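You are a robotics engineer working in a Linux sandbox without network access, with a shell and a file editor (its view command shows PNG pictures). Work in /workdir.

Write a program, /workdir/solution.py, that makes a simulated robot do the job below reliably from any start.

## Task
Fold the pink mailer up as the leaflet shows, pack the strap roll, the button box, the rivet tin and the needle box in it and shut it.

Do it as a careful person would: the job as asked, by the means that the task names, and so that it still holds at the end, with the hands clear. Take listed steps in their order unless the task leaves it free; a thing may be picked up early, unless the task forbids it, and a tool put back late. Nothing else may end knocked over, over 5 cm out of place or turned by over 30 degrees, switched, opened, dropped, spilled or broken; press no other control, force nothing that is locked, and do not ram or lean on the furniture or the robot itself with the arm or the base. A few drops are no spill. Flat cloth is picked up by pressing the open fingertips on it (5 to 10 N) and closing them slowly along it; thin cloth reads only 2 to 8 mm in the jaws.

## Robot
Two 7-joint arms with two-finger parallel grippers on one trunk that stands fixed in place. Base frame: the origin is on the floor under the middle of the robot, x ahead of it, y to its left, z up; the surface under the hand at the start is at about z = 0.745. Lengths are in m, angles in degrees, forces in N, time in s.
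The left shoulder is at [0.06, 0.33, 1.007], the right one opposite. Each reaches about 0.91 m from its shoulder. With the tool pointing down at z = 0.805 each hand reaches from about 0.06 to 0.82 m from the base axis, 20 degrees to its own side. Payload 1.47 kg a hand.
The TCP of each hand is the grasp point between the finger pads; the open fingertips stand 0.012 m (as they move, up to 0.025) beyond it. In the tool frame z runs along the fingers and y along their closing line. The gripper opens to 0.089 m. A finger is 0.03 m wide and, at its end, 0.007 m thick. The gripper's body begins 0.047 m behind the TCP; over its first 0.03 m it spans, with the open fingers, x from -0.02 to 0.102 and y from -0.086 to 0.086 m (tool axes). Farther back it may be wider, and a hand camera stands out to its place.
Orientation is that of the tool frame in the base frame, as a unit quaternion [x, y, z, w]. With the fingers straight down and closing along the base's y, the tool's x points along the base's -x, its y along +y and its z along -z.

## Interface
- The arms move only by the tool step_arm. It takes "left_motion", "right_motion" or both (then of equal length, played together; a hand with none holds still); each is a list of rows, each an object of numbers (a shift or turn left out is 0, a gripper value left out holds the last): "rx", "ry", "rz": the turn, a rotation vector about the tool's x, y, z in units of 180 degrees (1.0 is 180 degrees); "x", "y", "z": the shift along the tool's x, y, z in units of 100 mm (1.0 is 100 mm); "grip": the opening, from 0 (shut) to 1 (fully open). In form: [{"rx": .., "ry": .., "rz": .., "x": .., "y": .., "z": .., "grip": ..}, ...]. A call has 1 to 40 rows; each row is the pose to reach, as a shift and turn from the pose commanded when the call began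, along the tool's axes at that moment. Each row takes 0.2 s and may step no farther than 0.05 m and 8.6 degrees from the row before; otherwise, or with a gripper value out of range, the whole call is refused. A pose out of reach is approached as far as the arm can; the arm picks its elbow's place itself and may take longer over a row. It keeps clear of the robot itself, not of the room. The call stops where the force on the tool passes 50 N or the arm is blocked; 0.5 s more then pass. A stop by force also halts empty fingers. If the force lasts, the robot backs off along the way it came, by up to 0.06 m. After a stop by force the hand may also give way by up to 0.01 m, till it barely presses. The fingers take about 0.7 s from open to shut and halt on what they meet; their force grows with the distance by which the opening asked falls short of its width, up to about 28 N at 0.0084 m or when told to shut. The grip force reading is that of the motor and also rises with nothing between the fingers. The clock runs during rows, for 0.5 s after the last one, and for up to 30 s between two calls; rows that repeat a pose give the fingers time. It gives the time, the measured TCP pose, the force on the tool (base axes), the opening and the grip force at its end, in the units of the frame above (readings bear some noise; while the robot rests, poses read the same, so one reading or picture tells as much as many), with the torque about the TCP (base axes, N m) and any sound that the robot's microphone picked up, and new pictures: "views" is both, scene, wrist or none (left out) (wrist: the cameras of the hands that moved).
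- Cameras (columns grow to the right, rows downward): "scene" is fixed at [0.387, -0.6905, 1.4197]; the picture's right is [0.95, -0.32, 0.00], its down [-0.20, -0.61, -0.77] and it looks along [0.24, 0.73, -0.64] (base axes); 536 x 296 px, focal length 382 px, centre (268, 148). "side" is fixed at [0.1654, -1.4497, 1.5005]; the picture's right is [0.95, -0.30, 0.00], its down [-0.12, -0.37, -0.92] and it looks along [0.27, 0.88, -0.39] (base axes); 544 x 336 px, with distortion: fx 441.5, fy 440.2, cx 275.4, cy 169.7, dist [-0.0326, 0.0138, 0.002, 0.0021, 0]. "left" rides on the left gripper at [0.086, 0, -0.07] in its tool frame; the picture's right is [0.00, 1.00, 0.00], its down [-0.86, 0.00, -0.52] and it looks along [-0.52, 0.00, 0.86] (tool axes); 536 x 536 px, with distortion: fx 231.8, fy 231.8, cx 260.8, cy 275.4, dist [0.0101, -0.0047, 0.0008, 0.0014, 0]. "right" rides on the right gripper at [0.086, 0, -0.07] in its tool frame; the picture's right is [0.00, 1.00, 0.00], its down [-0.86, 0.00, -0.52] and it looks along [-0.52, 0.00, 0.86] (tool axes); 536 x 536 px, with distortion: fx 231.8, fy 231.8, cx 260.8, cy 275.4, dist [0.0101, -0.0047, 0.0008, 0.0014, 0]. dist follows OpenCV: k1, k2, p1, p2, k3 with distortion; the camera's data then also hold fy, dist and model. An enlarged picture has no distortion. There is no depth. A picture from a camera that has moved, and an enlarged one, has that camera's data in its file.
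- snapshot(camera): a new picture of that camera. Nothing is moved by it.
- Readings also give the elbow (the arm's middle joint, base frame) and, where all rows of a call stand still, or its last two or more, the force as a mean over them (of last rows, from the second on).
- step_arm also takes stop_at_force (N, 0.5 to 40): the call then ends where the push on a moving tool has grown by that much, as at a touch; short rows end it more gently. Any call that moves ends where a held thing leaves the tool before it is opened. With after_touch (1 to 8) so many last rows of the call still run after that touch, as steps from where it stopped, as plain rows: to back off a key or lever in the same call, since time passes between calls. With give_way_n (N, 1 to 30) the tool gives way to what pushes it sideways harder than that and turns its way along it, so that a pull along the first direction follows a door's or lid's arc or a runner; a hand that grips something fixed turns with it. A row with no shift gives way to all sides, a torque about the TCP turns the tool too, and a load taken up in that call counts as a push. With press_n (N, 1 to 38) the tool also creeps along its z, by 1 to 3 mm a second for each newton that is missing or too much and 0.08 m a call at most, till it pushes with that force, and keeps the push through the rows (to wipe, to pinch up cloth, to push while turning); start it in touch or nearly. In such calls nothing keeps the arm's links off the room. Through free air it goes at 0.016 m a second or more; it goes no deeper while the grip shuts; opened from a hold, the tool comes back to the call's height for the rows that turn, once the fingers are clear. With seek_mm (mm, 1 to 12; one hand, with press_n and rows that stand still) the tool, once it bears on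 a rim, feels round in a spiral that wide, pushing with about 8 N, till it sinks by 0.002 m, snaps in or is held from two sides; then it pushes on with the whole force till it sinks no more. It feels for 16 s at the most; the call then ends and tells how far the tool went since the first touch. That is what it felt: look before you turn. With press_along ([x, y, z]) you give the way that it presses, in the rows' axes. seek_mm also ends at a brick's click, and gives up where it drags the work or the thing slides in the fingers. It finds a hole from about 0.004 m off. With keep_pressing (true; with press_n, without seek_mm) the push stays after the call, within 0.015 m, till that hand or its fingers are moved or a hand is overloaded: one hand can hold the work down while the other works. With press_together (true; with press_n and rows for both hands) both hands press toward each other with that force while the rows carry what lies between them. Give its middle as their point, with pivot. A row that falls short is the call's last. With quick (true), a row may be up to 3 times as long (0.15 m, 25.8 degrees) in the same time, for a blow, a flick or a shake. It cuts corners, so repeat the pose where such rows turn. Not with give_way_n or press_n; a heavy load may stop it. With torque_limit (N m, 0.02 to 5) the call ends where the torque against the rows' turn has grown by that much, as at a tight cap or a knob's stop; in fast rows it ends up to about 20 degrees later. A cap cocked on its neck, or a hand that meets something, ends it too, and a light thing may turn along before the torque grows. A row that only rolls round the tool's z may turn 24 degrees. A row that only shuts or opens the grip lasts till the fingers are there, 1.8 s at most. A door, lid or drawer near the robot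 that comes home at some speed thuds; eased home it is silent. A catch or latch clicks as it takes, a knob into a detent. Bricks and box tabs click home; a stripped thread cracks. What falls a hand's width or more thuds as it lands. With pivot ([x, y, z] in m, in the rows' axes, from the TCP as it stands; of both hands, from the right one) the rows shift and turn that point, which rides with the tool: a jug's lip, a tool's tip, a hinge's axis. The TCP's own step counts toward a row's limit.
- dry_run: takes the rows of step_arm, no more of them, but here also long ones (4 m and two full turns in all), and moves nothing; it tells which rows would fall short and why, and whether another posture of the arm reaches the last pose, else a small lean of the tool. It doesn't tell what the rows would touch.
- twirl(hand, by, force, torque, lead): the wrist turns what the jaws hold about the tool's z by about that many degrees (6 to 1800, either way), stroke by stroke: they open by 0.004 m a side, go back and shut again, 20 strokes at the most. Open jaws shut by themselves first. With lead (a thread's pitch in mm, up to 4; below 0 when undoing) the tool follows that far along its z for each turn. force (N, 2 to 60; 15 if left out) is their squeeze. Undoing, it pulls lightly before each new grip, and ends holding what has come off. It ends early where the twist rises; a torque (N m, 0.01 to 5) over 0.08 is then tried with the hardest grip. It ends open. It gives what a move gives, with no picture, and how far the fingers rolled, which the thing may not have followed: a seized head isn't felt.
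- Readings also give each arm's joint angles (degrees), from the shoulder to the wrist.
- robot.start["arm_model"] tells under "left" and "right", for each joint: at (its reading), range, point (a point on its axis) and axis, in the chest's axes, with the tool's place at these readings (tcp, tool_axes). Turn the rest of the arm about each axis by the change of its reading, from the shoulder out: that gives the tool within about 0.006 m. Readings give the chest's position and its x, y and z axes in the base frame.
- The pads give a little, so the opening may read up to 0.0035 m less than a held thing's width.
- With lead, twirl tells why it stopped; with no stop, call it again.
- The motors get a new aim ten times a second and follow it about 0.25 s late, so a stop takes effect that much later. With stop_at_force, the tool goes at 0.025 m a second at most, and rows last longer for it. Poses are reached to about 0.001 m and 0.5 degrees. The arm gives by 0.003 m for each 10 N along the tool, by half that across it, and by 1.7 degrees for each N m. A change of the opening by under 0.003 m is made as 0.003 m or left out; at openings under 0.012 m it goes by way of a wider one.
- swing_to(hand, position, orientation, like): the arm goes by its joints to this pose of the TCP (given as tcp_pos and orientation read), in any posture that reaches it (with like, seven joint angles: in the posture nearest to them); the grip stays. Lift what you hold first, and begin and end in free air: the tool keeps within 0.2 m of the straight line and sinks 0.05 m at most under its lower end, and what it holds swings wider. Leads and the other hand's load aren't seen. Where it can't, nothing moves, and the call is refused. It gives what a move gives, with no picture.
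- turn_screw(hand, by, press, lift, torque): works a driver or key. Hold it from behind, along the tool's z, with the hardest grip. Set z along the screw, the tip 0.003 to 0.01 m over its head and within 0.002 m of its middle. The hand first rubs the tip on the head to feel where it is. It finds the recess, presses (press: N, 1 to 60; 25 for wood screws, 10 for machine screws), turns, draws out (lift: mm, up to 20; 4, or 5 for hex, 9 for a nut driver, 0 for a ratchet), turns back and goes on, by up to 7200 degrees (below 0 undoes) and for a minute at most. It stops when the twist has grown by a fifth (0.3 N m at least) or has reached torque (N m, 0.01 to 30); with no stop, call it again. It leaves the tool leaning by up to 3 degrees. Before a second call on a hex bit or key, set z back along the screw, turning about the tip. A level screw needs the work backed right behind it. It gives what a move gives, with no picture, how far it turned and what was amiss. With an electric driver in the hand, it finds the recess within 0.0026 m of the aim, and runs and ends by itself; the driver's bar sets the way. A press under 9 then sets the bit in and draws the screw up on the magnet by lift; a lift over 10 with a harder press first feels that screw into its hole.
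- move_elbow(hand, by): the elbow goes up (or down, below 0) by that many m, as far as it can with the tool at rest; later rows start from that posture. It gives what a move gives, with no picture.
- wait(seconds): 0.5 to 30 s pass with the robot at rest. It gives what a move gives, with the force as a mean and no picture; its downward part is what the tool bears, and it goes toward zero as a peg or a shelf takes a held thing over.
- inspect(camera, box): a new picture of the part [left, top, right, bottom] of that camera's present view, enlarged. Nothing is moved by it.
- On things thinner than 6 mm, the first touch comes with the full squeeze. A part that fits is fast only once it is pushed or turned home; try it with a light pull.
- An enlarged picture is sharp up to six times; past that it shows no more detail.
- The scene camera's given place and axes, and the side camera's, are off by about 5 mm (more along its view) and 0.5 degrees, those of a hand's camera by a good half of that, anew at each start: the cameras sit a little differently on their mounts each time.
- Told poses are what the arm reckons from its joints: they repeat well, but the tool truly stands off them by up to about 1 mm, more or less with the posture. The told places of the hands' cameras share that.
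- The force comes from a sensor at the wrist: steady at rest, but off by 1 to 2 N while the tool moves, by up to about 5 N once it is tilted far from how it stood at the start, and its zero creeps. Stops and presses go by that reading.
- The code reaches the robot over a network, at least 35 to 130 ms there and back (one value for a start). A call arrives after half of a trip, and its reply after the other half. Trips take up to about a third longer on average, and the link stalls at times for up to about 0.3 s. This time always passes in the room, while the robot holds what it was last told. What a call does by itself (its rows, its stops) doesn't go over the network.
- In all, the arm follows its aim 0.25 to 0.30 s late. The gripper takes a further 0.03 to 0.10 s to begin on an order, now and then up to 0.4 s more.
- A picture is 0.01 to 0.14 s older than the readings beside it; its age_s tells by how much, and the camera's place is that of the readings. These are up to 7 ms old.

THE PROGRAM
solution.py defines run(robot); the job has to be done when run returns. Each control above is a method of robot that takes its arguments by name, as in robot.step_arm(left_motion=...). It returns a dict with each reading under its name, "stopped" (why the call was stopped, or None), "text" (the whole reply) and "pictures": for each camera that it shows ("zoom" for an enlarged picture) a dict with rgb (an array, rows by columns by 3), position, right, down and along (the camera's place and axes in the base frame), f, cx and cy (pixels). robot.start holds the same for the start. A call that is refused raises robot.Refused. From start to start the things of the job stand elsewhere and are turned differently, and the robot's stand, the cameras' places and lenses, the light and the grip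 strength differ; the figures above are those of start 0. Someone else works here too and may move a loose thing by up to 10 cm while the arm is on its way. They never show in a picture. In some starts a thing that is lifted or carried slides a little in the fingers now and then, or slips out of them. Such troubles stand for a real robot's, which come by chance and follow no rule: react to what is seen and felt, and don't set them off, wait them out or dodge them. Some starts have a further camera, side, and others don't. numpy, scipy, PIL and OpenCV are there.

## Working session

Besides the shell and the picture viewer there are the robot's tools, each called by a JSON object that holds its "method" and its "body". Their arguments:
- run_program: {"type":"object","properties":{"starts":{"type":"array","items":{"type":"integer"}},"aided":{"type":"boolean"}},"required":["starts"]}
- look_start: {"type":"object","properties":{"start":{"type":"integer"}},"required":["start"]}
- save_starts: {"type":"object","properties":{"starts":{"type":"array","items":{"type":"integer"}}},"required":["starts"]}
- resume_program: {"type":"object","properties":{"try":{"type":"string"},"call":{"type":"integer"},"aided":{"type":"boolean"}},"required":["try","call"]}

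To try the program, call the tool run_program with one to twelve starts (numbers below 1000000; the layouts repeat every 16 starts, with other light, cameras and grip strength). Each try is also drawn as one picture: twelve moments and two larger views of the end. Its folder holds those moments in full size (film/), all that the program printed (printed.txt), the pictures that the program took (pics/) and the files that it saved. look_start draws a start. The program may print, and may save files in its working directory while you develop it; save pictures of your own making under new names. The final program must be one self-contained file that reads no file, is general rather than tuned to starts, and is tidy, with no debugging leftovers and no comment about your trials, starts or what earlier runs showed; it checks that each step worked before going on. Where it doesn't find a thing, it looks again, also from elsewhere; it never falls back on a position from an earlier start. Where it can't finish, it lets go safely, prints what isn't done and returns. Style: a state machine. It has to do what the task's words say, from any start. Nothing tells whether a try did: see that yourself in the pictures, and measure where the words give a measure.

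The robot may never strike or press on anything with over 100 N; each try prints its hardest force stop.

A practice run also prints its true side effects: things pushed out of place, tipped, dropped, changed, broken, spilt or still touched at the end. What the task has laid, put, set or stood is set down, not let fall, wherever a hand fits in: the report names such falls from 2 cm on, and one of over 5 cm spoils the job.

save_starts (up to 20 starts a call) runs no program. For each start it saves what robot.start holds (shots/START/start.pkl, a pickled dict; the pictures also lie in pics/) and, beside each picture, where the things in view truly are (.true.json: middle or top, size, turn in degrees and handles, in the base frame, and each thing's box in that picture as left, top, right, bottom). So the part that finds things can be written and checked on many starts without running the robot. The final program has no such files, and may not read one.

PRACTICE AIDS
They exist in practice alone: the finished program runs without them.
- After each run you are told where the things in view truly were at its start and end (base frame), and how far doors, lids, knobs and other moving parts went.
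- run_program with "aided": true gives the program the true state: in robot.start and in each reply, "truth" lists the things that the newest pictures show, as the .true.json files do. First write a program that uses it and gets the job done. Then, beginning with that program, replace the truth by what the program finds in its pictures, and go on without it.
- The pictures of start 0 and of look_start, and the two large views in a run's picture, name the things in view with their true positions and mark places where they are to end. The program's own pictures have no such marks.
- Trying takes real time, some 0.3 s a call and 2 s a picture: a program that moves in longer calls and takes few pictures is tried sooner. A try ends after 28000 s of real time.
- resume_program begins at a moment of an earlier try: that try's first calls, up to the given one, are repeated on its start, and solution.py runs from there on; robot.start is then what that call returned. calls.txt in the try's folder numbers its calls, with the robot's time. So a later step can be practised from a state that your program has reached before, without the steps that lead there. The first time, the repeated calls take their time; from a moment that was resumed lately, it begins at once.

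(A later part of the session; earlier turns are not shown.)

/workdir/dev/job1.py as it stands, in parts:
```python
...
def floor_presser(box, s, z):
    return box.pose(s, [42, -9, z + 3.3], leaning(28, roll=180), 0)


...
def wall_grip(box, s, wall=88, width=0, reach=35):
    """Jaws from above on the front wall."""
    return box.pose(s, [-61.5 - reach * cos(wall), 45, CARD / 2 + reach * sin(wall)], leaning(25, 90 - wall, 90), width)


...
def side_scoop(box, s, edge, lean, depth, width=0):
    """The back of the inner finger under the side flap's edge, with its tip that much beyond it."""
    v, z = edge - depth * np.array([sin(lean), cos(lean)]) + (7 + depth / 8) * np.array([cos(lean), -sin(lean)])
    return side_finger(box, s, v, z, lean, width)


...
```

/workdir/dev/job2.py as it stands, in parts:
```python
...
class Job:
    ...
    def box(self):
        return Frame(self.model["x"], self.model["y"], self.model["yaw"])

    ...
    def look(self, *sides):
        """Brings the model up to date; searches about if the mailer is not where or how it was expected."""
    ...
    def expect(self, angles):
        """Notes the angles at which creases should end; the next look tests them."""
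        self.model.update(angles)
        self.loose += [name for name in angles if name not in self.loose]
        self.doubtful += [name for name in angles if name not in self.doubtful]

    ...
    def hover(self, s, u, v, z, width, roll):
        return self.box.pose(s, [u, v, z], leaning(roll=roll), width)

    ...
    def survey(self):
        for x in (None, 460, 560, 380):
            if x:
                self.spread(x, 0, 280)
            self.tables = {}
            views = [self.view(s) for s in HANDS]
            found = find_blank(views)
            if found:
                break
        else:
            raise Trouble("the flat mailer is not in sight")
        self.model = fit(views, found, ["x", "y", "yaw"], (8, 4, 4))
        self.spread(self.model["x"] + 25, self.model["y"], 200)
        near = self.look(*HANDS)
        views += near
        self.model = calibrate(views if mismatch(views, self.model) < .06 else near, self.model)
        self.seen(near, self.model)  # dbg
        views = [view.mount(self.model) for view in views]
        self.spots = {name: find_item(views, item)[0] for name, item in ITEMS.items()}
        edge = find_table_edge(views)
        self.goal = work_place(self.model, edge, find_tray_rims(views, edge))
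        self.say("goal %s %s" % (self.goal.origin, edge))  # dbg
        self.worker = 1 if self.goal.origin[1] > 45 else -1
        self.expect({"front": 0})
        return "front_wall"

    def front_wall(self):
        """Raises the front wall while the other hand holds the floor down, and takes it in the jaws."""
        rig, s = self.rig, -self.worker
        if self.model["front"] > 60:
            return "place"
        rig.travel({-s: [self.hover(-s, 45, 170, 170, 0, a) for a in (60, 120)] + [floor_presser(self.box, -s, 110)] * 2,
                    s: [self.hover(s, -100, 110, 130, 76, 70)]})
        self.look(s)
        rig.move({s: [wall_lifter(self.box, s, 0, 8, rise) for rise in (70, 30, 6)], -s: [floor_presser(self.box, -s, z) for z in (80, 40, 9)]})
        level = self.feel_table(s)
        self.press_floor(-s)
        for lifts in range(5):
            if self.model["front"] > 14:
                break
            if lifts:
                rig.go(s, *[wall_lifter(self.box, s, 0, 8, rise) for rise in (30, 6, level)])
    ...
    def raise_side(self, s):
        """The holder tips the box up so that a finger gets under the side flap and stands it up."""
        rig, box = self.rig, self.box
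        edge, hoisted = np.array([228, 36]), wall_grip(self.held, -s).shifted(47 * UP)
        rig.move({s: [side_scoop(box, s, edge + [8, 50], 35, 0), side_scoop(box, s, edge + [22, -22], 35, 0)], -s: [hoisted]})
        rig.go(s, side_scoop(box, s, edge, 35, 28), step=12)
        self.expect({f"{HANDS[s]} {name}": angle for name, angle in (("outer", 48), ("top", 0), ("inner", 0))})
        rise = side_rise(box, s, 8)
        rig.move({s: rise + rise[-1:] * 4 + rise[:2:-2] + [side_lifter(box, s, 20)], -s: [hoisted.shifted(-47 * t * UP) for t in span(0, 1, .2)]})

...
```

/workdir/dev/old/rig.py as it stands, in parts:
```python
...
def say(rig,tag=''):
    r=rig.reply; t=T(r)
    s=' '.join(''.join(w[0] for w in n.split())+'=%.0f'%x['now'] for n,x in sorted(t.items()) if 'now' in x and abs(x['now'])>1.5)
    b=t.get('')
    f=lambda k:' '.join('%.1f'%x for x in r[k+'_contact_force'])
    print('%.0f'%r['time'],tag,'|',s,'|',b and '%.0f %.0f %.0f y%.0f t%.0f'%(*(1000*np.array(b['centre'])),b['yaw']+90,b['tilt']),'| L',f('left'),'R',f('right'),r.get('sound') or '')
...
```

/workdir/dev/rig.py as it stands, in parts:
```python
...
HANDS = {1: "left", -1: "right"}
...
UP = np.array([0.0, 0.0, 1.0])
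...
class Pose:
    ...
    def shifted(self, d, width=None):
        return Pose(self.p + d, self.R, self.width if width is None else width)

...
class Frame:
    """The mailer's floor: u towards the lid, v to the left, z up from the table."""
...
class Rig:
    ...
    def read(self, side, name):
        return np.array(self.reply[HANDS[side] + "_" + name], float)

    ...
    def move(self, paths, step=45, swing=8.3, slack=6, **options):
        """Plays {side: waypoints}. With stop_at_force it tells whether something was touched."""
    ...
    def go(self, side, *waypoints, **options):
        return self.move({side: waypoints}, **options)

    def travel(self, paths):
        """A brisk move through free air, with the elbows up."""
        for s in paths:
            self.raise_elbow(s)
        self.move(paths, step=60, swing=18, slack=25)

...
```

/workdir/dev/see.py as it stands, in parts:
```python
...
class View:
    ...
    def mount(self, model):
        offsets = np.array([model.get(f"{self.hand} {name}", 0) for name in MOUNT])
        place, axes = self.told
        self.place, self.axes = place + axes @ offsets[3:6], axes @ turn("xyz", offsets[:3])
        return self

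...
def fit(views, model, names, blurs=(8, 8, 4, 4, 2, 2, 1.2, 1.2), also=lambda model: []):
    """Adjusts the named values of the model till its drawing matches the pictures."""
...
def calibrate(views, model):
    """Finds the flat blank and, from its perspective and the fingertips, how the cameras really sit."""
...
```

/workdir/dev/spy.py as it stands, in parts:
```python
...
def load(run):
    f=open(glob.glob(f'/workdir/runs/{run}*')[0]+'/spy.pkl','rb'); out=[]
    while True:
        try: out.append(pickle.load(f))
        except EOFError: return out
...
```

```bash
cd /workdir; cat dev/fake.py; cat dev/fall.sh
```

```text
# offline kinematic run of the job: python3 dev/fake.py [start...] ; env V=1 verbose, X= goal x
import sys,os,pickle,json,glob; sys.path.insert(0,'/workdir/dev')
from kin import K,gap,np,Rot
import cv2
src=''.join(open(f).read() for f in ['/workdir/dev/rig.py']+sorted(glob.glob('/workdir/dev/see*.py'))+sorted(glob.glob('/workdir/dev/job?.py')))
G={'print':lambda *a:None}; exec(compile('\n'.join(l for l in src.split('\n') if not l.rstrip().endswith('# dbg')),'sol','exec'),G)
WALL=[.777,.647,.689,.58,.662,.698,.532,.641,.614,.668,.675,.594,.727,.608,.749,.661]
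def jac(k,q):
    t,r,P,A=k.fk(q); return t,r,P,np.vstack([np.cross(A,t-P).T,A.T])
def follow(k,q,p,R,n=3):
    for share in [1/i for i in range(n,0,-1)]+[1]:
        t,r,P,J=jac(k,q); e=share*np.r_[p-t,cv2.Rodrigues(R@r.T)[0].ravel()]; W=np.ones(7)
        for _ in range(3):
            Jw=J*W; dq=W*(Jw.T@np.linalg.solve(Jw@Jw.T+1e-4*np.eye(6),e)); over=((q+dq<k.lim[:,0])|(q+dq>k.lim[:,1]))&(W>0)
            if not over.any(): break
            W[over]=0
        q=np.clip(q+dq,*k.lim.T)
    t,r,P,A=k.fk(q); return q,max(1000*np.linalg.norm(p-t),np.degrees(np.linalg.norm(cv2.Rodrigues(R@r.T)[0])))
def swivel(h,q):
    P=K[h].fk(q)[2]; a=P[4]-P[0]; a/=np.linalg.norm(a); e=P[3]-P[0]; side=np.cross([0,0,1],a); side/=np.linalg.norm(side); up=np.cross(a,side)
    return np.degrees(np.arctan2(e@side,e@up))*(1 if h=='left' else -1)
class Fake:
    Refused=Exception
    def __init__(s,i):
        st=pickle.load(open(f'/workdir/shots/{i}/start.pkl','rb')); s.q={h:np.radians(st[h+'_joint angles']) for h in K}
        s.cmd={h:K[h].fk(s.q[h])[:2] for h in K}; s.w={h:.0888 for h in K}; s.t=0; s.log=[]; s.tag=''
        s.start={**s.reply(),'arm_model':st['arm_model'],'chest position':st['chest position']}
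    def reply(s,stopped=None):
        r=dict(stopped=stopped,text='click',time=s.t)
        for h in K:
            p,R=s.cmd[h]; r.update({h+'_tcp_pos':p,h+'_orientation':Rot.from_matrix(R).as_quat(),h+'_width':max(s.w[h],.003),h+'_contact_force':np.zeros(3),h+'_joint angles':np.degrees(s.q[h]),h+'_elbow':K[h].fk(s.q[h])[2][3]})
        return r
    def note(s,h,err,jump):
        q=np.degrees(s.q[h]); f=sys._getframe(); names=[]
        while f: names.append(f.f_code.co_name+':%d'%f.f_lineno) if f.f_code.co_filename=='sol' else 0; f=f.f_back
        names=[n for n in names if n.split(':')[0] not in('call','move','go','travel','press','safe_rows','raise_elbow')]
        s.log.append(dict(sw=swivel(h,s.q[h]),h=h,q=q,err=err,jump=jump,ey=K[h].fk(s.q[h])[2][2:4,1].max(),ez=K[h].fk(s.q[h])[2][2:6,2].min(),gap=gap(s.q['left'],s.q['right'])[0],where='<'.join(names[:2]),lim=np.degrees(np.minimum(s.q[h]-K[h].lim[:,0],K[h].lim[:,1]-s.q[h])).min()))
    def step_arm(s,left_motion=None,right_motion=None,stop_at_force=None,quick=False,**kw):
        rows={h:m for h,m in(('left',left_motion),('right',right_motion)) if m}; base=dict(s.cmd); n=len(next(iter(rows.values()))); assert 0<n<=40
        for i in range(n):
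            for h,m in rows.items():
                r=m[i]; p0,R0=base[h]; p=p0+R0@np.array([r['x'],r['y'],r['z']])*.1; R=R0@Rot.from_rotvec(np.pi*np.array([r['rx'],r['ry'],r['rz']])).as_matrix()
                assert np.linalg.norm(p-s.cmd[h][0])<.05*(3 if quick else 1) and np.degrees(Rot.from_matrix(R.T@s.cmd[h][1]).magnitude())<8.6*(3 if quick else 1)
                q0=s.q[h]; s.q[h],err=follow(K[h],q0,p,R)
                if err>1: s.q[h],err=follow(K[h],q0,p,R,16)
                pass; s.cmd[h]=(p,R); s.w[h]=r['grip']*.0888; s.note(h,err,np.degrees(abs(s.q[h]-q0).max()))
        s.t+=.2*n+.6
        return s.reply('as much as was asked' if stop_at_force and stop_at_force<6 else None)
    def swing_to(s,hand,position,orientation,like):
        q0=s.q[hand]; p0=s.cmd[hand][0]; s.cmd[hand]=(np.array(position),Rot.from_quat(orientation).as_matrix()); s.q[hand],_=follow(K[hand],np.radians(like),*s.cmd[hand],20); s.t+=4
        dev=max(np.linalg.norm(K[hand].fk(q0+t*(s.q[hand]-q0))[0]-p0-t*(position-p0)) for t in np.linspace(0,1,9)); s.swings=getattr(s,'swings',[])+[round(1000*dev)]; return s.reply()
    def wait(s,seconds): s.t+=seconds; return s.reply()
    def move_elbow(s,hand,by):
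        k=K[hand]; z0=k.fk(s.q[hand])[2][3,2]
        for _ in range(200):
            t,r,P,J=jac(k,s.q[hand]); n=np.linalg.svd(J)[2][-1]; best=None
            for d in(.03,-.03):
                q,err=follow(k,np.clip(s.q[hand]+d*n,*k.lim.T),*s.cmd[hand],1); z=k.fk(q)[2][3,2]
                if err<.5 and (z-P[3,2])*np.sign(by)>2e-5 and abs(z-z0)<abs(by): best=q
            if best is None: break
            s.q[hand]=best
        s.t+=1.3; s.elbows=getattr(s,'elbows',0)+1; s.note(hand,0,0); return s.reply()
BLANK=[(556,65),(422,30),(436,52),(449,-65),(556,-31),(588,14),(579,-148),(524,-24),(445,-45),(522,32),(395,12),(476,-126),(487,47),(485,-81),(564,84),(553,30)]
def _it(i):
    T={}
    for f in glob.glob(f'/workdir/shots/{i}/pics/*.true.json'):
        t=json.load(open(f)); T.update({x['name']:x for x in (t if isinstance(t,list) else t['things'])})
    return {n:(1000*T[n]['centre'][0],1000*T[n]['centre'][1],T[n]['yaw']+90) for n in G['ITEMS']}
ITEMPOS=[_it(i) for i in range(16)]
def run(i,until='done'):
    rob=Fake(i); job=G['Job'](rob); Frame=G['Frame']
    T=json.load(open(f'/workdir/shots/{i}/pics/000_scene.true.json')); T={t['name']:t for t in (T if isinstance(T,list) else T['things'])}; job.T=T
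    yaw=(T['pink mailer']['yaw']+90+90)%180-90; job.model=dict(x=BLANK[i][0],y=BLANK[i][1],yaw=yaw)
    def look(*a):
        if job.model.get('front')==15: job.model['front']=23
        job.doubtful=[]
        if job.model.get('back')==83: pass
        return []
    job.look=look; job.rig.force=lambda s: job.box.R@([5.5,0,27] if s==job.worker else [-11,0,0])
    job.view=lambda *a,**k:None; job.check_grip=lambda:None; job.pinched=lambda s:True; job.gripped=lambda:True; job.model['front']=0; job.inside=lambda sp:job.item is None
    IT=ITEMPOS[i]; job.spots={n:Frame(*IT[n],750) for n in IT}; G['find_item']=lambda v,item,z=0:([Frame(*IT[n],750) for n in IT if G['ITEMS'][n] is item][0],1)
    exec(open('/workdir/dev/fakehooks.py').read(),dict(G,job=job,rob=rob,T=T))
    job.spread(BLANK[i][0]+25,BLANK[i][1],200)
    job.goal=Frame(float(os.environ.get('X',465 if BLANK[i][0]<440 else 495)),BLANK[i][1]*.88,0); job.worker=1 if BLANK[i][1]*.88>45 else -1
    if 'W' in os.environ: job.worker=int(os.environ['W'])
    state='front_wall'
    while state not in(until,'done') and hasattr(job,state): state=getattr(job,state)()
    return rob
if __name__=='__main__':
    for i in map(int,sys.argv[1:]):
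        rob=run(i,os.environ.get('U','done')); L=rob.log; bad={}
        for e in L:
            for name,flag,val in(('wall',e['h']=='left' and e['ey']>WALL[i]-.09,1000*(e['ey']+.06-WALL[i])),('err',e['err']>2,e['err']),('lim',e['lim']<3,-e['lim']),('gap',e['gap']<.005,-1000*e['gap']),('jump',e['jump']>32,e['jump']),('low',e['ez']<.85,850-1000*e['ez'])):
                key=(e['where'],e['h'][0],name)
                if flag and (key not in bad or val>bad[key][0]): bad[key]=(val,e['q'].round().astype(int).tolist())
        print(i,'t=%.0f'%rob.t,'el',getattr(rob,'elbows',0),getattr(rob,'swings',''),*['%s J3 %d..%d sw %d..%d'%(h[0],*[f(e[k] if k=='sw' else e['q'][2] for e in L if e['h']==h) for k in('q','sw') for f in(min,max)]) for h in K],'maxy %.3f'%max(e['ey'] for e in L if e['h']=='left'),{n:c for n in('wall','err','lim','gap','jump','low') if (c:=sum(k[2]==n for k in bad))})
        if os.environ.get('V'):
            for k,v in bad.items():
                if k[2] in os.environ['V'] or os.environ['V']=='1': print('    ',*k,'%.0f'%v[0],v[1])
#!/bin/bash
export OMP_NUM_THREADS=1 OPENBLAS_NUM_THREADS=1; cd /workdir
python3 dev/fake.py 0 1 2 3 4 5 6 7 > /tmp/fa.txt 2>&1 & python3 dev/fake.py 8 9 10 11 12 13 14 15 > /tmp/fb.txt 2>&1; wait; cat /tmp/fa.txt /tmp/fb.txt | sed "s/'//g"
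```

```bash
cd /workdir; python3 - <<'E'
import json,glob,numpy as np
for i in range(16):
    T={}
    for f in glob.glob(f'/workdir/shots/{i}/pics/*.true.json'):
        t=json.load(open(f)); 
        for x in (t if isinstance(t,list) else t['things']): T[(x['name'],round(x['centre'][1],2) if 'centre' in x else 0)]=x
    tr=[x for (n,_),x in T.items() if 'tray' in n]
    m=[x for (n,_),x in T.items() if n=='pink mailer'][0]
    print(i,'yaw %.0f'%((m['yaw']+180)%180-90),[(x['name'],np.round(1000*np.array(x['centre'][:2])).tolist(),np.round(1000*np.array(x['size'])).tolist(),round(x['yaw'])) for x in tr])
E
grep -h goal runs/058*/log.txt | cut -c1-80
```

```text
0 yaw 0 []
1 yaw 5 [('notions tray', [461.0, -335.0], [135.0, 200.0, 11.0], -70)]
2 yaw -17 [('trim tray', [497.0, 388.0], [135.0, 200.0, 11.0], -85)]
3 yaw 33 [('trim tray', [507.0, 276.0], [135.0, 200.0, 11.0], -74)]
4 yaw 5 [('notions tray', [615.0, -383.0], [135.0, 200.0, 11.0], -68)]
5 yaw -2 [('notions tray', [590.0, -337.0], [135.0, 200.0, 11.0], -101)]
6 yaw -9 [('trim tray', [598.0, 190.0], [135.0, 200.0, 11.0], -97)]
7 yaw 10 [('trim tray', [560.0, 315.0], [135.0, 200.0, 11.0], -99)]
8 yaw -14 [('notions tray', [518.0, -348.0], [135.0, 200.0, 11.0], -80)]
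9 yaw -29 []
10 yaw -7 [('notions tray', [450.0, -316.0], [135.0, 200.0, 11.0], -95)]
11 yaw -21 []
12 yaw 14 [('notions tray', [507.0, -277.0], [135.0, 200.0, 11.0], -77)]
13 yaw 19 [('trim tray', [552.0, 277.0], [135.0, 200.0, 11.0], -102)]
14 yaw 23 [('trim tray', [595.0, 405.0], [135.0, 200.0, 11.0], -85)]
15 yaw 8 []
5 goal [461.          23.07837439 745.        ] 246.0 |  | 422 30 746 y5 t0 | L 
5 goal [464.          11.84930174 745.        ] 249.0 |  | 395 12 746 y-7 t0 | L
5 goal [ 495.         -110.33011207  745.        ] 297.0 |  | 476 -126 746 y-21 
6 goal [495.          40.12196093 745.        ] 300.0 |  | 436 52 746 y-17 t0 | 
4 goal [495.         -70.69890323 745.        ] 300.0 |  | 449 -65 746 y33 t0 | 
10 goal [495.         -55.97270302 745.        ] 399.0 |  | 556 -31 746 y5 t0 | 
6 goal [495.         -18.20821812 745.        ] 348.0 |  | 524 -24 746 y10 t0 | 
5 goal [495.        -21.2932263 745.       ] 300.0 |  | 445 -45 746 y-14 t0 | L 
```

```bash
cd /workdir; grep -n "== sides" runs/058_start1/log.txt | head -3; awk '/== sides/{f=1} f' runs/058_start1/log.txt | sed -E 's/\b(lbe|lfe|li|lo|lt)=[0-9-]+ //g' | cut -c1-210 | sed -n 8,60p
```

```text
30:== sides 180.9
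51:== sides 292.1
64:== sides 355.0
222 pressed | f=88 rbe=80 rfe=88 | 463 16 747 y4 t0 | L -8.2 6.5 26.7 R 1.8 -1.4 -2.0 heard: click, click
224 SEEN 462.6 16.6 y3.7 b=89 f=89 rbe=78 rfe=91 mis 0.00 | b=88 f=88 rbe=80 rfe=88 | 463 16 747 y5 t0 | L 0.2 -0.1 0.3 R 0.0 -0.1 0.2 
229 SEEN 462.2 10.9 y4.8 b=88 f=89 rbe=81 rfe=89 mis 0.00 | f=88 rfe=88 | 463 16 746 y5 t0 | L 0.3 0.3 0.2 R -0.1 0.1 0.4 
234 SEEN 460.8 10.5 y5.1 b=89 f=89 rbe=82 rfe=89 mis 0.00 | b=88 f=89 rfe=88 | 461 16 748 y5 t1 | L 0.4 0.3 0.0 R -0.2 0.1 0.5 
254 rolled | f=88 rbe=90 rfe=90 ri=6 ro=90 rt=89 | 461 17 747 y5 t0 | L -1.0 1.6 1.9 R 2.6 -2.2 6.5 
256 squeezed w 33.2 | f=88 rbe=89 rfe=89 ri=7 ro=87 rt=97 | 461 17 747 y5 t0 | L -0.4 0.7 2.5 R 0.8 4.8 13.7 
259 squeezed w 34.0 | f=88 rbe=89 rfe=89 ri=9 ro=88 rt=99 | 461 15 747 y4 t0 | L -1.0 -3.0 1.3 R 2.0 6.1 7.3 
262 squeezed w 34.0 | f=88 rbe=89 rfe=89 ri=9 ro=88 rt=99 | 460 15 747 y4 t0 | L -1.4 -2.8 1.3 R 2.0 6.0 7.2 
265 squeezed w 34.0 | f=88 rbe=89 rfe=89 ri=9 ro=88 rt=99 | 460 15 747 y4 t0 | L -1.3 -2.7 1.3 R 1.9 5.9 7.2 
268 squeezed w 34.0 | f=88 rbe=89 rfe=89 ri=9 ro=88 rt=99 | 460 15 747 y4 t0 | L -1.3 -2.8 1.0 R 1.9 6.0 7.1 
270 TROUBLE the tabs of a side wall do not click in | f=88 rbe=90 rfe=90 ri=9 ro=88 rt=99 | 460 16 747 y4 t0 | L -1.2 -1.9 1.2 R 2.0 -1.7 7.8 
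== recover 269.6
292 doubt [('front', 91, 89), ('back', 89, 90), ('right front ear', 90, 5), ('right back ear', 89, 0), ('right outer', 55, 46), ('right top', -38, 36), ('right inner', 38, 34)] 11779 550 | rfe=88 ro=51 rt=58 | 
292 SEEN 462.0 16.6 y4.5 b=90 f=89 rbe=0 rfe=5 ri=34 ro=46 rt=36 mis 0.01 | rfe=88 ro=51 rt=58 | 461 17 746 y5 t0 | L 0.3 0.2 0.0 R -0.1 -0.1 0.5 
== sides 292.1
299 SEEN 461.1 15.2 y5.0 b=89 f=89 rbe=1 rfe=14 ri=29 ro=47 rt=39 mis 0.01 | f=88 rt=58 | 461 17 746 y5 t0 | L 0.5 0.1 0.2 R 0.0 0.0 0.6 
303 SEEN 460.5 14.4 y5.4 b=89 f=90 rbe=1 rfe=27 ri=32 ro=48 rt=35 mis 0.01 | b=88 f=89 rt=58 | 461 17 747 y5 t1 | L 0.1 0.4 0.1 R 0.2 -0.2 0.9 
323 rolled | f=88 rbe=108 rfe=90 ri=104 ro=84 rt=16 | 461 18 747 y6 t0 | L -0.4 1.4 2.6 R 2.5 -2.4 16.6 
325 squeezed w 36.4 | f=88 rbe=89 rfe=89 ri=97 ro=86 rt=44 | 461 17 747 y5 t0 | L 0.0 1.3 0.7 R 1.4 0.1 13.7 
328 squeezed w 37.6 | f=88 rbe=89 rfe=89 ri=89 ro=88 rt=64 | 461 16 747 y5 t0 | L -0.8 -2.0 0.8 R 2.0 4.5 7.9 
332 squeezed w 38.0 | f=88 rbe=89 rfe=89 ri=86 ro=88 rt=68 | 461 15 747 y5 t0 | L -1.0 -2.4 0.7 R 1.4 5.0 6.7 
335 squeezed w 38.0 | f=88 rbe=89 rfe=89 ri=84 ro=88 rt=69 | 461 16 747 y5 t0 | L -1.2 -2.1 0.7 R 1.1 5.1 6.6 
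338 squeezed w 38.0 | f=88 rbe=89 rfe=89 ri=83 ro=88 rt=70 | 461 15 747 y5 t0 | L -1.0 -2.5 0.5 R 1.5 4.9 6.5 
339 TROUBLE the tabs of a side wall do not click in | f=88 rbe=90 rfe=89 ri=82 ro=88 rt=72 | 461 16 747 y5 t0 | L -0.9 -1.4 -0.7 R 1.9 -1.2 6.9 
== recover 339.0
355 doubt [('front', 93, 90), ('back', 88, 90), ('right front ear', -3, -6), ('right back ear', -6, -3), ('right outer', 50, 60), ('right top', 7, 0), ('right inner', 4, 14)] 9581 1142 | rfe=88 ri=59 ro=51 rt=3
355 SEEN 459.8 16.6 y5.0 b=90 f=90 rbe=-3 rfe=-6 ri=14 ro=60 rt=-0 mis 0.01 | rfe=88 ri=59 ro=51 rt=36 | 461 17 746 y5 t0 | L 0.8 0.1 0.5 R 0.2 0.3 0.5 
== sides 355.0
362 SEEN 460.8 13.0 y4.5 b=89 f=89 rbe=-1 rfe=-1 ri=27 ro=59 rt=-7 mis 0.02 | f=89 ri=59 rt=36 | 461 17 746 y5 t0 | L 0.2 0.4 0.3 R -0.1 0.0 0.8 
367 SEEN 460.7 12.8 y3.5 b=90 f=88 rbe=-0 rfe=-2 ri=12 ro=56 rt=11 mis 0.01 | b=90 f=89 ri=59 rt=36 | 460 16 747 y5 t1 | L 0.5 0.1 0.2 R 0.0 0.0 0.9 
386 TROUBLE a hand ran into something | f=88 rbe=87 rfe=88 ri=62 ro=44 rt=60 | 464 23 747 y5 t0 | L 0.9 2.4 0.7 R -1.7 -4.1 9.8 
== recover 385.8
402 doubt [('front', 93, 90), ('back', 89, 90), ('right front ear', -6, -7), ('right back ear', -8, -4), ('right outer', 56, 58), ('right top', -8, -9), ('right inner', 4, 19)] 7260 1125 | rfe=87 ri=59 ro=41 rt
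402 SEEN 461.7 20.7 y4.6 b=90 f=90 rbe=-4 rfe=-7 ri=19 ro=58 rt=-9 mis 0.01 | rfe=87 ri=59 ro=41 rt=36 | 463 21 746 y5 t0 | L 0.1 0.2 0.0 R 0.0 -0.6 1.1 
== sides 402.0
409 SEEN 462.3 16.5 y4.1 b=88 f=90 rbe=-2 rfe=-5 ri=38 ro=57 rt=-19 mis 0.01 | f=88 ri=59 rt=36 | 463 21 746 y5 t0 | L 0.4 0.3 0.1 R 0.0 0.0 0.8 
414 SEEN 461.7 15.9 y3.4 b=90 f=90 rbe=-1 rfe=-7 ri=44 ro=55 rt=-20 mis 0.01 | b=90 f=90 ri=59 rt=36 | 462 20 748 y4 t1 | L 1.0 0.5 1.5 R 0.0 0.0 0.8 
422 TROUBLE a hand ran into something | f=91 rfe=88 ri=58 ro=41 rt=36 | 472 14 746 y3 t0 | L -0.8 1.4 4.7 R 0.5 0.5 1.4 stopped in row 7 (left hand): the held thing left the tool; the commanded pose is now the 
== give_up 421.8
```

```bash
cd /workdir; awk '/== sides/{f=1} f' runs/058_start2/log.txt | sed -E 's/\b(lbe|lfe|li|lo|lt)=[0-9-]+ //g' | cut -c1-190 | sed -n 8,60p; awk '/== sides/{f=1} f' runs/058_start7/log.txt | cut -c1-190 | sed -n 1,18p
```

```text
222 pressed | f=88 rbe=81 rfe=88 | 488 32 746 y6 t0 | L -9.7 5.9 27.0 R 1.9 -1.2 0.9 
224 SEEN 490.1 33.4 y5.9 b=76 f=88 rbe=93 rfe=89 mis 0.01 | b=88 f=88 rbe=81 rfe=88 | 488 33 747 y6 t0 | L 0.0 -0.1 0.1 R -0.6 -0.8 2.7 
229 SEEN 489.0 28.2 y6.3 b=63 f=90 rbe=84 rfe=90 mis 0.02 | f=88 rfe=88 | 488 33 746 y6 t0 | L -0.1 0.6 0.2 R 0.0 0.1 0.0 
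234 SEEN 490.6 28.8 y6.4 b=60 f=89 rbe=86 rfe=90 mis 0.02 | b=88 f=90 rfe=88 | 489 34 748 y7 t1 | L 0.0 0.9 0.7 R 0.4 0.1 -0.2 
253 rolled | f=89 rbe=90 rfe=90 ri=60 ro=90 rt=100 | 488 32 747 y6 t0 | L -0.3 -2.5 2.0 R 2.0 2.3 16.5 
255 squeezed w 43.2 | f=89 rbe=90 rfe=90 ri=63 ro=89 rt=98 | 487 30 747 y6 t0 | L -0.3 -5.4 2.1 R 2.4 13.0 15.6 
258 squeezed w 45.9 | f=89 rbe=90 rfe=90 ri=63 ro=89 rt=98 | 485 27 747 y5 t0 | L -2.1 -8.6 1.2 R 2.0 12.3 5.1 
261 squeezed w 47.1 | f=89 rbe=90 rfe=90 ri=63 ro=89 rt=98 | 484 25 747 y5 t0 | L -2.8 -10.4 1.1 R 2.8 12.2 0.7 
265 squeezed w 47.1 | f=89 rbe=90 rfe=90 ri=63 ro=89 rt=98 | 484 25 747 y5 t1 | L -2.8 -10.6 0.8 R 2.8 11.7 0.0 
268 squeezed w 47.1 | f=89 rbe=90 rfe=90 ri=63 ro=89 rt=98 | 484 24 747 y5 t1 | L -2.6 -11.1 0.5 R 2.0 12.3 0.0 
269 TROUBLE the tabs of a side wall do not click in | f=89 rbe=90 rfe=90 ri=63 ro=89 rt=98 | 484 27 747 y5 t0 | L -3.8 -6.7 1.8 R 3.7 7.5 -0.2 
== recover 269.0
286 doubt [('front', 91, 89), ('back', 49, 90), ('right front ear', 94, 3), ('right back ear', 87, 21), ('right outer', 54, 46), ('right top', 10, 51), ('right inner', -3, 47)] 10891 580 | r
286 SEEN 488.7 33.3 y6.6 b=90 f=89 rbe=21 rfe=3 ri=47 ro=46 rt=51 mis 0.01 | rfe=88 ri=36 ro=50 rt=57 | 488 33 746 y6 t0 | L 0.2 -0.1 0.2 R -0.1 0.2 0.3 
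== sides 286.4
292 SEEN 490.9 30.9 y5.6 b=88 f=89 rbe=29 rfe=10 ri=44 ro=50 rt=52 mis 0.00 | f=89 ri=36 rt=57 | 488 33 746 y6 t0 | L 0.3 0.7 0.3 R -0.1 0.2 0.1 
296 SEEN 493.0 29.6 y5.0 b=88 f=89 rbe=32 rfe=18 ri=43 ro=50 rt=51 mis 0.00 | b=88 f=89 ri=36 rt=57 | 491 33 747 y6 t1 | L 0.1 0.5 1.9 R -0.4 0.3 -0.3 
317 rolled | f=89 rbe=85 rfe=88 ri=54 ro=48 rt=65 | 488 28 748 y4 t1 | L -1.6 -3.4 1.9 R 5.1 6.5 10.9 
319 squeezed w 71.7 | f=89 rbe=85 rfe=88 ri=51 ro=44 rt=70 | 488 28 747 y4 t1 | L -1.0 -4.3 2.2 R 2.8 4.3 9.6 
322 squeezed w 71.1 | f=89 rbe=84 rfe=88 ri=50 ro=41 rt=71 | 487 29 747 y4 t0 | L -2.3 -1.1 2.7 R 1.6 3.2 9.1 
325 squeezed w 72.9 | f=89 rbe=85 rfe=88 ri=50 ro=41 rt=72 | 487 30 747 y4 t0 | L -2.7 -0.5 3.4 R 0.4 2.8 8.6 
328 squeezed w 72.9 | f=89 rbe=85 rfe=88 ri=50 ro=40 rt=72 | 488 31 747 y4 t0 | L -3.2 0.6 3.6 R 1.0 2.3 8.8 
332 squeezed w 72.9 | f=89 rbe=85 rfe=88 ri=49 ro=40 rt=73 | 488 31 747 y4 t0 | L -3.3 0.6 3.3 R 0.3 1.7 8.6 
333 TROUBLE the tabs of a side wall do not click in | f=89 rbe=94 rfe=94 ri=49 ro=40 rt=73 | 488 31 746 y4 t0 | L -3.2 0.6 2.8 R 1.2 -2.9 8.6 
== recover 332.7
350 doubt [('front', 90, 90), ('back', 89, 89), ('right front ear', -5, -7), ('right back ear', 33, -2), ('right outer', 55, 57), ('right top', 4, 9), ('right inner', -6, 4)] 9078 1197 | rfe
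350 SEEN 489.4 33.1 y5.8 b=89 f=90 rbe=-2 rfe=-7 ri=4 ro=57 rt=9 mis 0.01 | rfe=88 ri=36 ro=38 rt=57 | 491 33 746 y6 t0 | L 0.1 0.0 0.2 R -0.7 0.5 0.2 
== sides 350.2
357 SEEN 489.1 27.0 y4.9 b=85 f=93 rbe=2 rfe=-5 ri=32 ro=57 rt=-9 mis 0.01 | f=88 ri=36 rt=57 | 491 33 746 y6 t0 | L 0.0 0.3 0.0 R -0.5 0.6 0.0 
362 SEEN 487.2 29.8 y4.3 b=88 f=92 rbe=1 rfe=-10 ri=38 ro=55 rt=-15 mis 0.01 | b=89 f=91 ri=36 rt=57 | 489 33 749 y5 t2 | L 0.1 0.6 0.9 R -0.5 0.3 0.0 
383 rolled | f=88 rbe=108 rfe=106 ri=44 ro=41 rt=78 | 489 35 747 y5 t0 | L -1.6 5.4 1.8 R 3.0 -3.3 6.1 
385 squeezed w 31.5 | f=88 rbe=85 rfe=88 ri=46 ro=37 rt=77 | 489 34 747 y5 t0 | L 0.4 3.0 0.8 R -0.7 3.3 13.5 
389 squeezed w 31.5 | f=88 rbe=92 rfe=93 ri=48 ro=38 rt=75 | 489 34 747 y5 t0 | L 0.8 1.0 0.2 R -0.7 3.1 15.6 stopped in row 3 (right hand): the held thing left the tool; the commanded pose 
393 squeezed w 31.5 | f=88 rbe=94 rfe=95 ri=48 ro=38 rt=75 | 489 35 747 y5 t0 | L 0.8 1.6 0.3 R -2.6 2.7 17.6 stopped in row 3 (right hand): the held thing left the tool; the commanded pose 
398 squeezed w 31.5 | f=88 rbe=92 rfe=93 ri=48 ro=37 rt=75 | 489 35 747 y5 t0 | L 0.7 1.3 0.3 R -1.4 2.9 16.0 stopped in row 3 (right hand): the held thing left the tool; the commanded pose 
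402 squeezed w 30.9 | f=88 rbe=86 rfe=88 ri=48 ro=36 rt=75 | 489 35 747 y5 t0 | L 1.1 -0.3 0.2 R -0.1 3.2 15.8 stopped in row 3 (right hand): the held thing left the tool; the commanded pose
404 TROUBLE the tabs of a side wall do not click in | f=88 rbe=91 rfe=92 ri=48 ro=36 rt=75 | 489 36 747 y5 t0 | L -0.3 3.1 -0.3 R 1.7 -3.0 15.3 stopped in row 3 (right hand): the held thing 
== recover 404.4
426 doubt [('front', 92, 91), ('back', 85, 89), ('right front ear', -2, -7), ('right back ear', -5, -3), ('right outer', 60, 59), ('right top', -36, -5), ('right inner', 26, 16)] 8190 1399 |
426 SEEN 486.9 35.1 y5.3 b=89 f=91 rbe=-3 rfe=-7 ri=16 ro=59 rt=-5 mis 0.02 | rfe=88 ri=36 ro=38 rt=57 | 489 35 746 y5 t0 | L -0.1 -0.2 0.2 R -0.4 0.3 0.4 
== sides 426.1
434 SEEN 489.1 28.7 y3.9 b=85 f=91 rbe=2 rfe=-4 ri=46 ro=59 rt=-25 mis 0.01 | f=88 ri=36 rt=57 | 489 35 746 y5 t0 | L 0.1 0.2 -0.2 R -0.5 0.1 0.3 
438 SEEN 487.5 30.5 y3.0 b=89 f=91 rbe=1 rfe=-10 ri=78 ro=59 rt=-58 mis 0.01 | b=90 f=90 ri=36 rt=57 | 488 33 749 y4 t2 | L 0.0 0.2 0.2 R -0.8 0.2 0.5 
461 rolled | f=88 rbe=104 rfe=103 ri=44 ro=40 rt=78 | 487 35 747 y4 t0 | L -0.2 1.1 -0.5 R 1.5 0.1 5.8 stopped in row 17 (right hand): the held thing left the tool; the commanded pose is now
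463 squeezed w 33.9 | f=88 rbe=85 rfe=88 ri=45 ro=37 rt=78 | 487 35 747 y4 t0 | L 0.9 0.6 0.4 R -1.3 3.1 14.9 
466 squeezed w 33.6 | f=88 rbe=91 rfe=92 ri=46 ro=37 rt=77 | 487 35 747 y4 t0 | L 0.8 1.3 0.5 R -2.1 2.0 15.7 
470 squeezed w 33.6 | f=88 rbe=93 rfe=94 ri=46 ro=37 rt=77 | 487 35 747 y4 t0 | L 0.8 1.4 0.3 R -2.0 1.7 15.7 
473 squeezed w 33.6 | f=88 rbe=94 rfe=95 ri=46 ro=37 rt=77 | 487 35 747 y4 t0 | L 0.6 1.8 0.3 R -2.0 1.9 16.1 
476 squeezed w 33.6 | f=88 rbe=94 rfe=95 ri=46 ro=37 rt=77 | 487 35 747 y4 t0 | L 0.6 1.7 0.3 R -1.9 2.0 15.7 
477 TROUBLE the tabs of a side wall do not click in | f=88 rbe=98 rfe=98 ri=46 ro=37 rt=77 | 487 35 746 y4 t0 | L 1.0 2.1 -0.7 R -0.6 -4.5 15.4 
== give_up 477.4
== sides 185.0
189 SEEN 497.9 -21.4 y3.0 b=71 f=89 lbe=85 lfe=95 rbe=87 rfe=90 mis 0.00 | b=69 f=88 lfe=94 rbe=86 rfe=88 | 498 -22 746 y3 t0 | L -0.2 0.2 -0.1 R -1.5 -2.6 6.8 
207 righted | b=86 f=88 lfe=94 rbe=86 rfe=88 Z b=32 li=70 rbe=32 | 498 -22 747 y3 t0 | L 3.6 0.7 -1.0 R -0.4 -0.5 0.5 
216 rolled | f=88 lbe=90 lfe=93 li=61 lo=90 lt=93 rbe=86 rfe=88 | 498 -22 747 y3 t0 | L -0.3 -0.4 1.7 R 0.0 1.0 -1.2 
218 squeezed w 18.2 | f=88 lbe=89 lfe=90 li=90 lo=89 lt=79 rbe=86 rfe=88 | 498 -22 746 y3 t0 | L -1.2 -2.1 8.5 R -0.4 1.6 0.4 
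222 squeezed w 9.3 | f=88 lbe=90 lfe=90 li=109 lo=90 lt=71 rbe=86 rfe=88 | 498 -22 747 y3 t0 | L -0.7 -1.2 2.6 R 0.2 0.6 -0.1 
224 dragged | f=88 lbe=90 lfe=90 li=109 lo=90 lt=71 rbe=86 rfe=88 | 498 -22 746 y3 t0 | L -8.6 6.1 23.7 R 1.0 0.4 -0.5 
229 pressed | f=88 lbe=90 lfe=90 li=90 lo=90 lt=90 rbe=86 rfe=88 | 498 -22 746 y3 t0 | L -8.7 7.0 26.9 R 1.4 -0.8 -0.9 heard: click, click
231 SEEN 499.3 -22.3 y2.7 b=84 f=88 rbe=97 rfe=90 mis 0.01 | b=88 f=88 lfe=90 lo=90 lt=89 rbe=86 rfe=88 | 498 -22 747 y3 t0 | L 0.2 0.1 -0.1 R -1.3 -0.6 0.5 
236 SEEN 500.7 -21.8 y3.4 b=88 f=89 rbe=88 rfe=89 mis 0.00 | f=88 lbe=90 lfe=90 li=90 lo=90 lt=89 rfe=88 | 498 -22 746 y3 t0 | L 1.7 0.8 -0.6 R -0.1 -0.5 0.1 
241 SEEN 503.1 -21.2 y4.0 b=89 f=89 rbe=88 rfe=90 mis 0.00 | b=88 f=89 lbe=90 lfe=90 li=90 lo=90 lt=89 rfe=88 | 500 -22 747 y3 t0 | L 2.1 -0.3 2.3 R -0.5 -0.4 0.2 
261 rolled | f=88 lfe=90 li=90 lo=90 lt=89 rbe=90 rfe=90 ri=52 ro=90 rt=99 | 499 -21 747 y3 t0 | L 1.4 1.2 2.8 R -0.3 0.9 1.8 
263 squeezed w 23.0 | f=88 lfe=90 li=90 lo=90 lt=89 rbe=90 rfe=90 ri=68 ro=89 rt=94 | 500 -22 747 y4 t0 | L 2.5 -0.3 2.1 R -2.1 5.5 9.6 
268 squeezed w 9.3 | f=89 lfe=90 li=90 lo=90 lt=89 rbe=90 rfe=90 ri=108 ro=90 rt=72 | 500 -21 747 y4 t0 | L 1.8 -0.1 2.3 R 0.6 -1.8 4.2 
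270 dragged | f=88 lfe=90 li=90 lo=90 lt=89 rbe=90 rfe=90 ri=108 ro=90 rt=73 | 500 -21 746 y4 t0 | L 2.9 0.7 1.4 R -8.0 -7.1 25.1 
275 pressed | f=88 lfe=90 li=90 lo=90 lt=89 rbe=90 rfe=90 ri=87 ro=90 rt=94 | 500 -21 746 y3 t0 | L 3.4 1.0 0.7 R -9.7 -4.8 26.6 heard: click, click
276 SEEN 499.9 -20.5 y5.3 b=79 f=89 mis 0.01 | b=89 f=88 lbe=90 lfe=90 li=90 lo=90 lt=89 rfe=90 rt=93 | 499 -22 747 y3 t0 | L 1.3 0.4 2.2 R -0.5 -0.7 0.1 
== pack 279.2
```

```bash
cd /workdir/dev; cp job2.py old/job2_058.py; cp job1.py old/job1_058.py; python3 - <<'E'
s=open('job2.py').read()
old=s[s.index("        near = self.look(*HANDS)\n"):s.index("        views = [view.mount(self.model) for view in views]")]
new='''        steady = self.look(*HANDS)
        views += steady
        for roll in (90, 165):
            before = self.box.origin
            self.rig.travel({s: [self.hover(s, -55, 175, 135, 40, roll)] * 2 for s in HANDS})
            views += self.look(*HANDS)
            steady = views[-2:] + (steady if np.linalg.norm(self.box.origin - before) < 15 else [])
        self.model = calibrate(steady, self.model)
        self.seen(steady[:2], self.model)  # dbg
        for view in steady: self.seen([view], fit([view], self.model, ["x", "y", "yaw"], (3, 2, 1.5)))  # dbg
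'''
s=s.replace(old,new)
s=s.replace('''        rig.travel({-s: [self.hover(-s, 45, 170, 170, 0, a) for a in (60, 120)] + [floor_presser(self.box, -s, 110)] * 2,
                    s: [self.hover(s, -100, 110, 130, 76, 70)]})
''','''        rig.travel({-s: [floor_presser(self.box, -s, 110)] * 2, s: [self.hover(s, -100, 110, 130, 76, 70)]})
''')
old=s[s.index("        edge, hoisted = np.array([228, 36])"):s.index('        self.expect({f"{HANDS[s]} {name}": angle for name, angle in (("outer", 48)')]
new='''        edge, hoisted = np.array([228, 43]), wall_grip(self.held, -s).shifted(55 * UP)
        rig.move({s: [side_scoop(box, s, edge + [8, 45], 35, 0), side_scoop(box, s, edge + [16, -19], 35, 0)], -s: [hoisted]})
        self.say("hoisted", 1)  # dbg
        rig.go(s, side_scoop(box, s, edge, 35, 24), step=12)
        self.say("scooped", 1)  # dbg
'''
s=s.replace(old,new).replace("hoisted.shifted(-47 * t * UP)","hoisted.shifted(-55 * t * UP)")
open('job2.py','w').write(s)
s=open('fake.py').read()
s=s.replace("    job.goal=Frame(float","    for roll in(90,165): job.rig.travel({s:[job.hover(s,-55,175,135,40,roll)]*2 for s in(1,-1)})\n    job.goal=Frame(float")
open('fake.py','w').write(s)
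E
./fall.sh
```

```text
0 t=428 el 3 [34, 37] l J3 -18..69 sw -7..57 r J3 -13..66 sw -5..26 maxy 0.577 {lim: 1, jump: 1}
1 t=435 el 10 [3, 40] l J3 -37..105 sw -27..19 r J3 -55..72 sw -11..62 maxy 0.413 {err: 1, lim: 3, jump: 1}
2 t=438 el 11 [41, 26] l J3 -36..71 sw -13..58 r J3 -76..51 sw -24..16 maxy 0.581 {lim: 2, jump: 2}
3 t=432 el 4 [40, 2, 73] l J3 -33..174 sw -8..40 r J3 -25..69 sw -5..57 maxy 0.422 {lim: 2, jump: 2}
4 t=429 el 5 [53, 79] l J3 -31..79 sw -8..37 r J3 -20..69 sw -7..58 maxy 0.400 {lim: 1, jump: 1}
5 t=433 el 6 [70, 46, 90] l J3 -168..31 sw -25..22 r J3 -23..70 sw -8..60 maxy 0.397 {err: 1, lim: 4, jump: 2}
6 t=424 el 2 [99, 12] l J3 -20..27 sw -7..12 r J3 -16..68 sw -5..55 maxy 0.348 {lim: 4}
7 t=424 el 2 [43, 7] l J3 -31..78 sw -11..34 r J3 -21..69 sw -6..58 maxy 0.396 {lim: 1, jump: 1}
8 t=451 el 22 [62, 12] l J3 -65..133 sw -19..111 r J3 -22..69 sw -13..58 maxy 0.585 {wall: 6, err: 22, lim: 35, jump: 4}
9 t=427 el 3 [24, 47] l J3 -25..110 sw -24..18 r J3 -27..70 sw -7..60 maxy 0.393 {err: 1, lim: 3, jump: 1}
10 t=437 el 9 [7, 23, 121] l J3 -40..175 sw -25..18 r J3 -46..72 sw -10..61 maxy 0.415 {err: 1, lim: 4, jump: 2}
11 t=426 el 3 [40, 6] l J3 -10..32 sw -3..14 r J3 -20..68 sw -11..56 maxy 0.350 {lim: 1}
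12 t=426 el 3 [29, 3] l J3 -25..108 sw -24..14 r J3 -28..70 sw -8..61 maxy 0.394 {err: 1, lim: 3, jump: 2}
13 t=426 el 3 [75, 3] l J3 -25..85 sw -26..35 r J3 -19..69 sw -7..57 maxy 0.373 {lim: 1}
14 t=427 el 2 [14, 41] l J3 -15..68 sw -8..57 r J3 -24..65 sw -6..27 maxy 0.580 {lim: 1}
15 t=428 el 5 [16, 20] l J3 -30..110 sw -24..21 r J3 -23..70 sw -9..60 maxy 0.402 {err: 1, lim: 2, jump: 2}
```

```bash
cd /workdir; export OMP_NUM_THREADS=1; V=wall,err python3 dev/fake.py 8 | cut -c1-170 | head -20; cat dev/ftrace.py
```

```text
8 t=451 el 22 [62, 12] l J3 -65..133 sw -19..111 r J3 -22..69 sw -13..58 maxy 0.585 {'wall': 6, 'err': 22, 'lim': 35, 'jump': 4}
     take_ear:1000<back_wall:972 l err 28 [-27, 72, 87, 115, 102, -55, -175]
     back_wall:976 l err 73 [-37, 76, 107, 128, 110, -94, -175]
     hold:826<ears:1012 l err 38 [-25, 75, 103, 117, 109, -95, -175]
     pinch_front:839<hold:830 l err 22 [-25, 93, 100, 115, 86, -75, -175]
     turn_ear:1028<ears:1015 l wall 31 [-65, 73, 72, 122, 163, -34, -175]
     turn_ear:1030<ears:1015 l wall 23 [-61, 74, 71, 122, 162, -30, -174]
     turn_ear:1032<ears:1015 l wall 14 [-57, 76, 73, 106, 160, -30, -164]
     ears:1016 l wall 11 [-55, 77, 72, 106, 163, -40, -175]
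     right_back_wall:1065<sides:1042 l err 9 [-21, 87, 89, 35, 149, -79, -171]
     right_back_wall:1066<sides:1042 l err 4 [-7, 91, 111, 25, 126, -80, -165]
     hold:826<sides:1039 l err 41 [-25, 74, 102, 117, 109, -93, -175]
     hold:829<sides:1039 l err 15 [-21, 91, 102, 116, 90, -76, -175]
     pinch_front:834<hold:830 l err 15 [-22, 89, 97, 117, 90, -71, -175]
     raise_side:1056<sides:1040 l err 16 [-19, 93, 108, 115, 90, -83, -175]
     raise_side:1060<sides:1040 l err 16 [-20, 92, 105, 115, 90, -80, -175]
     release:846<sides:1049 l err 15 [-22, 89, 97, 117, 90, -71, -175]
     fly:798<fetch:1136 l err 327 [-26, 73, 91, 169, 98, -95, -174]
     fly:798<fetch:1136 l wall 10 [-54, 82, 106, 115, 105, -95, -101]
     fly:798<stow:1170 l wall -28 [-43, 79, 101, 112, 110, -95, -175]
import sys; sys.path.insert(0,'/workdir/dev')
from fake import *
import itertools
i=int(sys.argv[1]); h=sys.argv[2]; rob=run(i,os.environ.get('U','done')); last=None
for w,g in itertools.groupby([e for e in rob.log if e['h'][0]==h],key=lambda e:e['where']):
    g=list(g); e=g[-1]; sw=[x['sw'] for x in g]
    if last is None or max(abs(np.array(sw)-last['sw']))>float(os.environ.get('D',6)) or abs(e['q'][2]-last['q'][2])>15:
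        print('%-36s n=%2d sw %4.0f (%4.0f..%4.0f) ey %.0f jump %.0f'%(w,len(g),e['sw'],min(sw),max(sw),1000*max(x['ey'] for x in g),max(x['jump'] for x in g)),e['q'].round().astype(int).tolist())
    last=e
```

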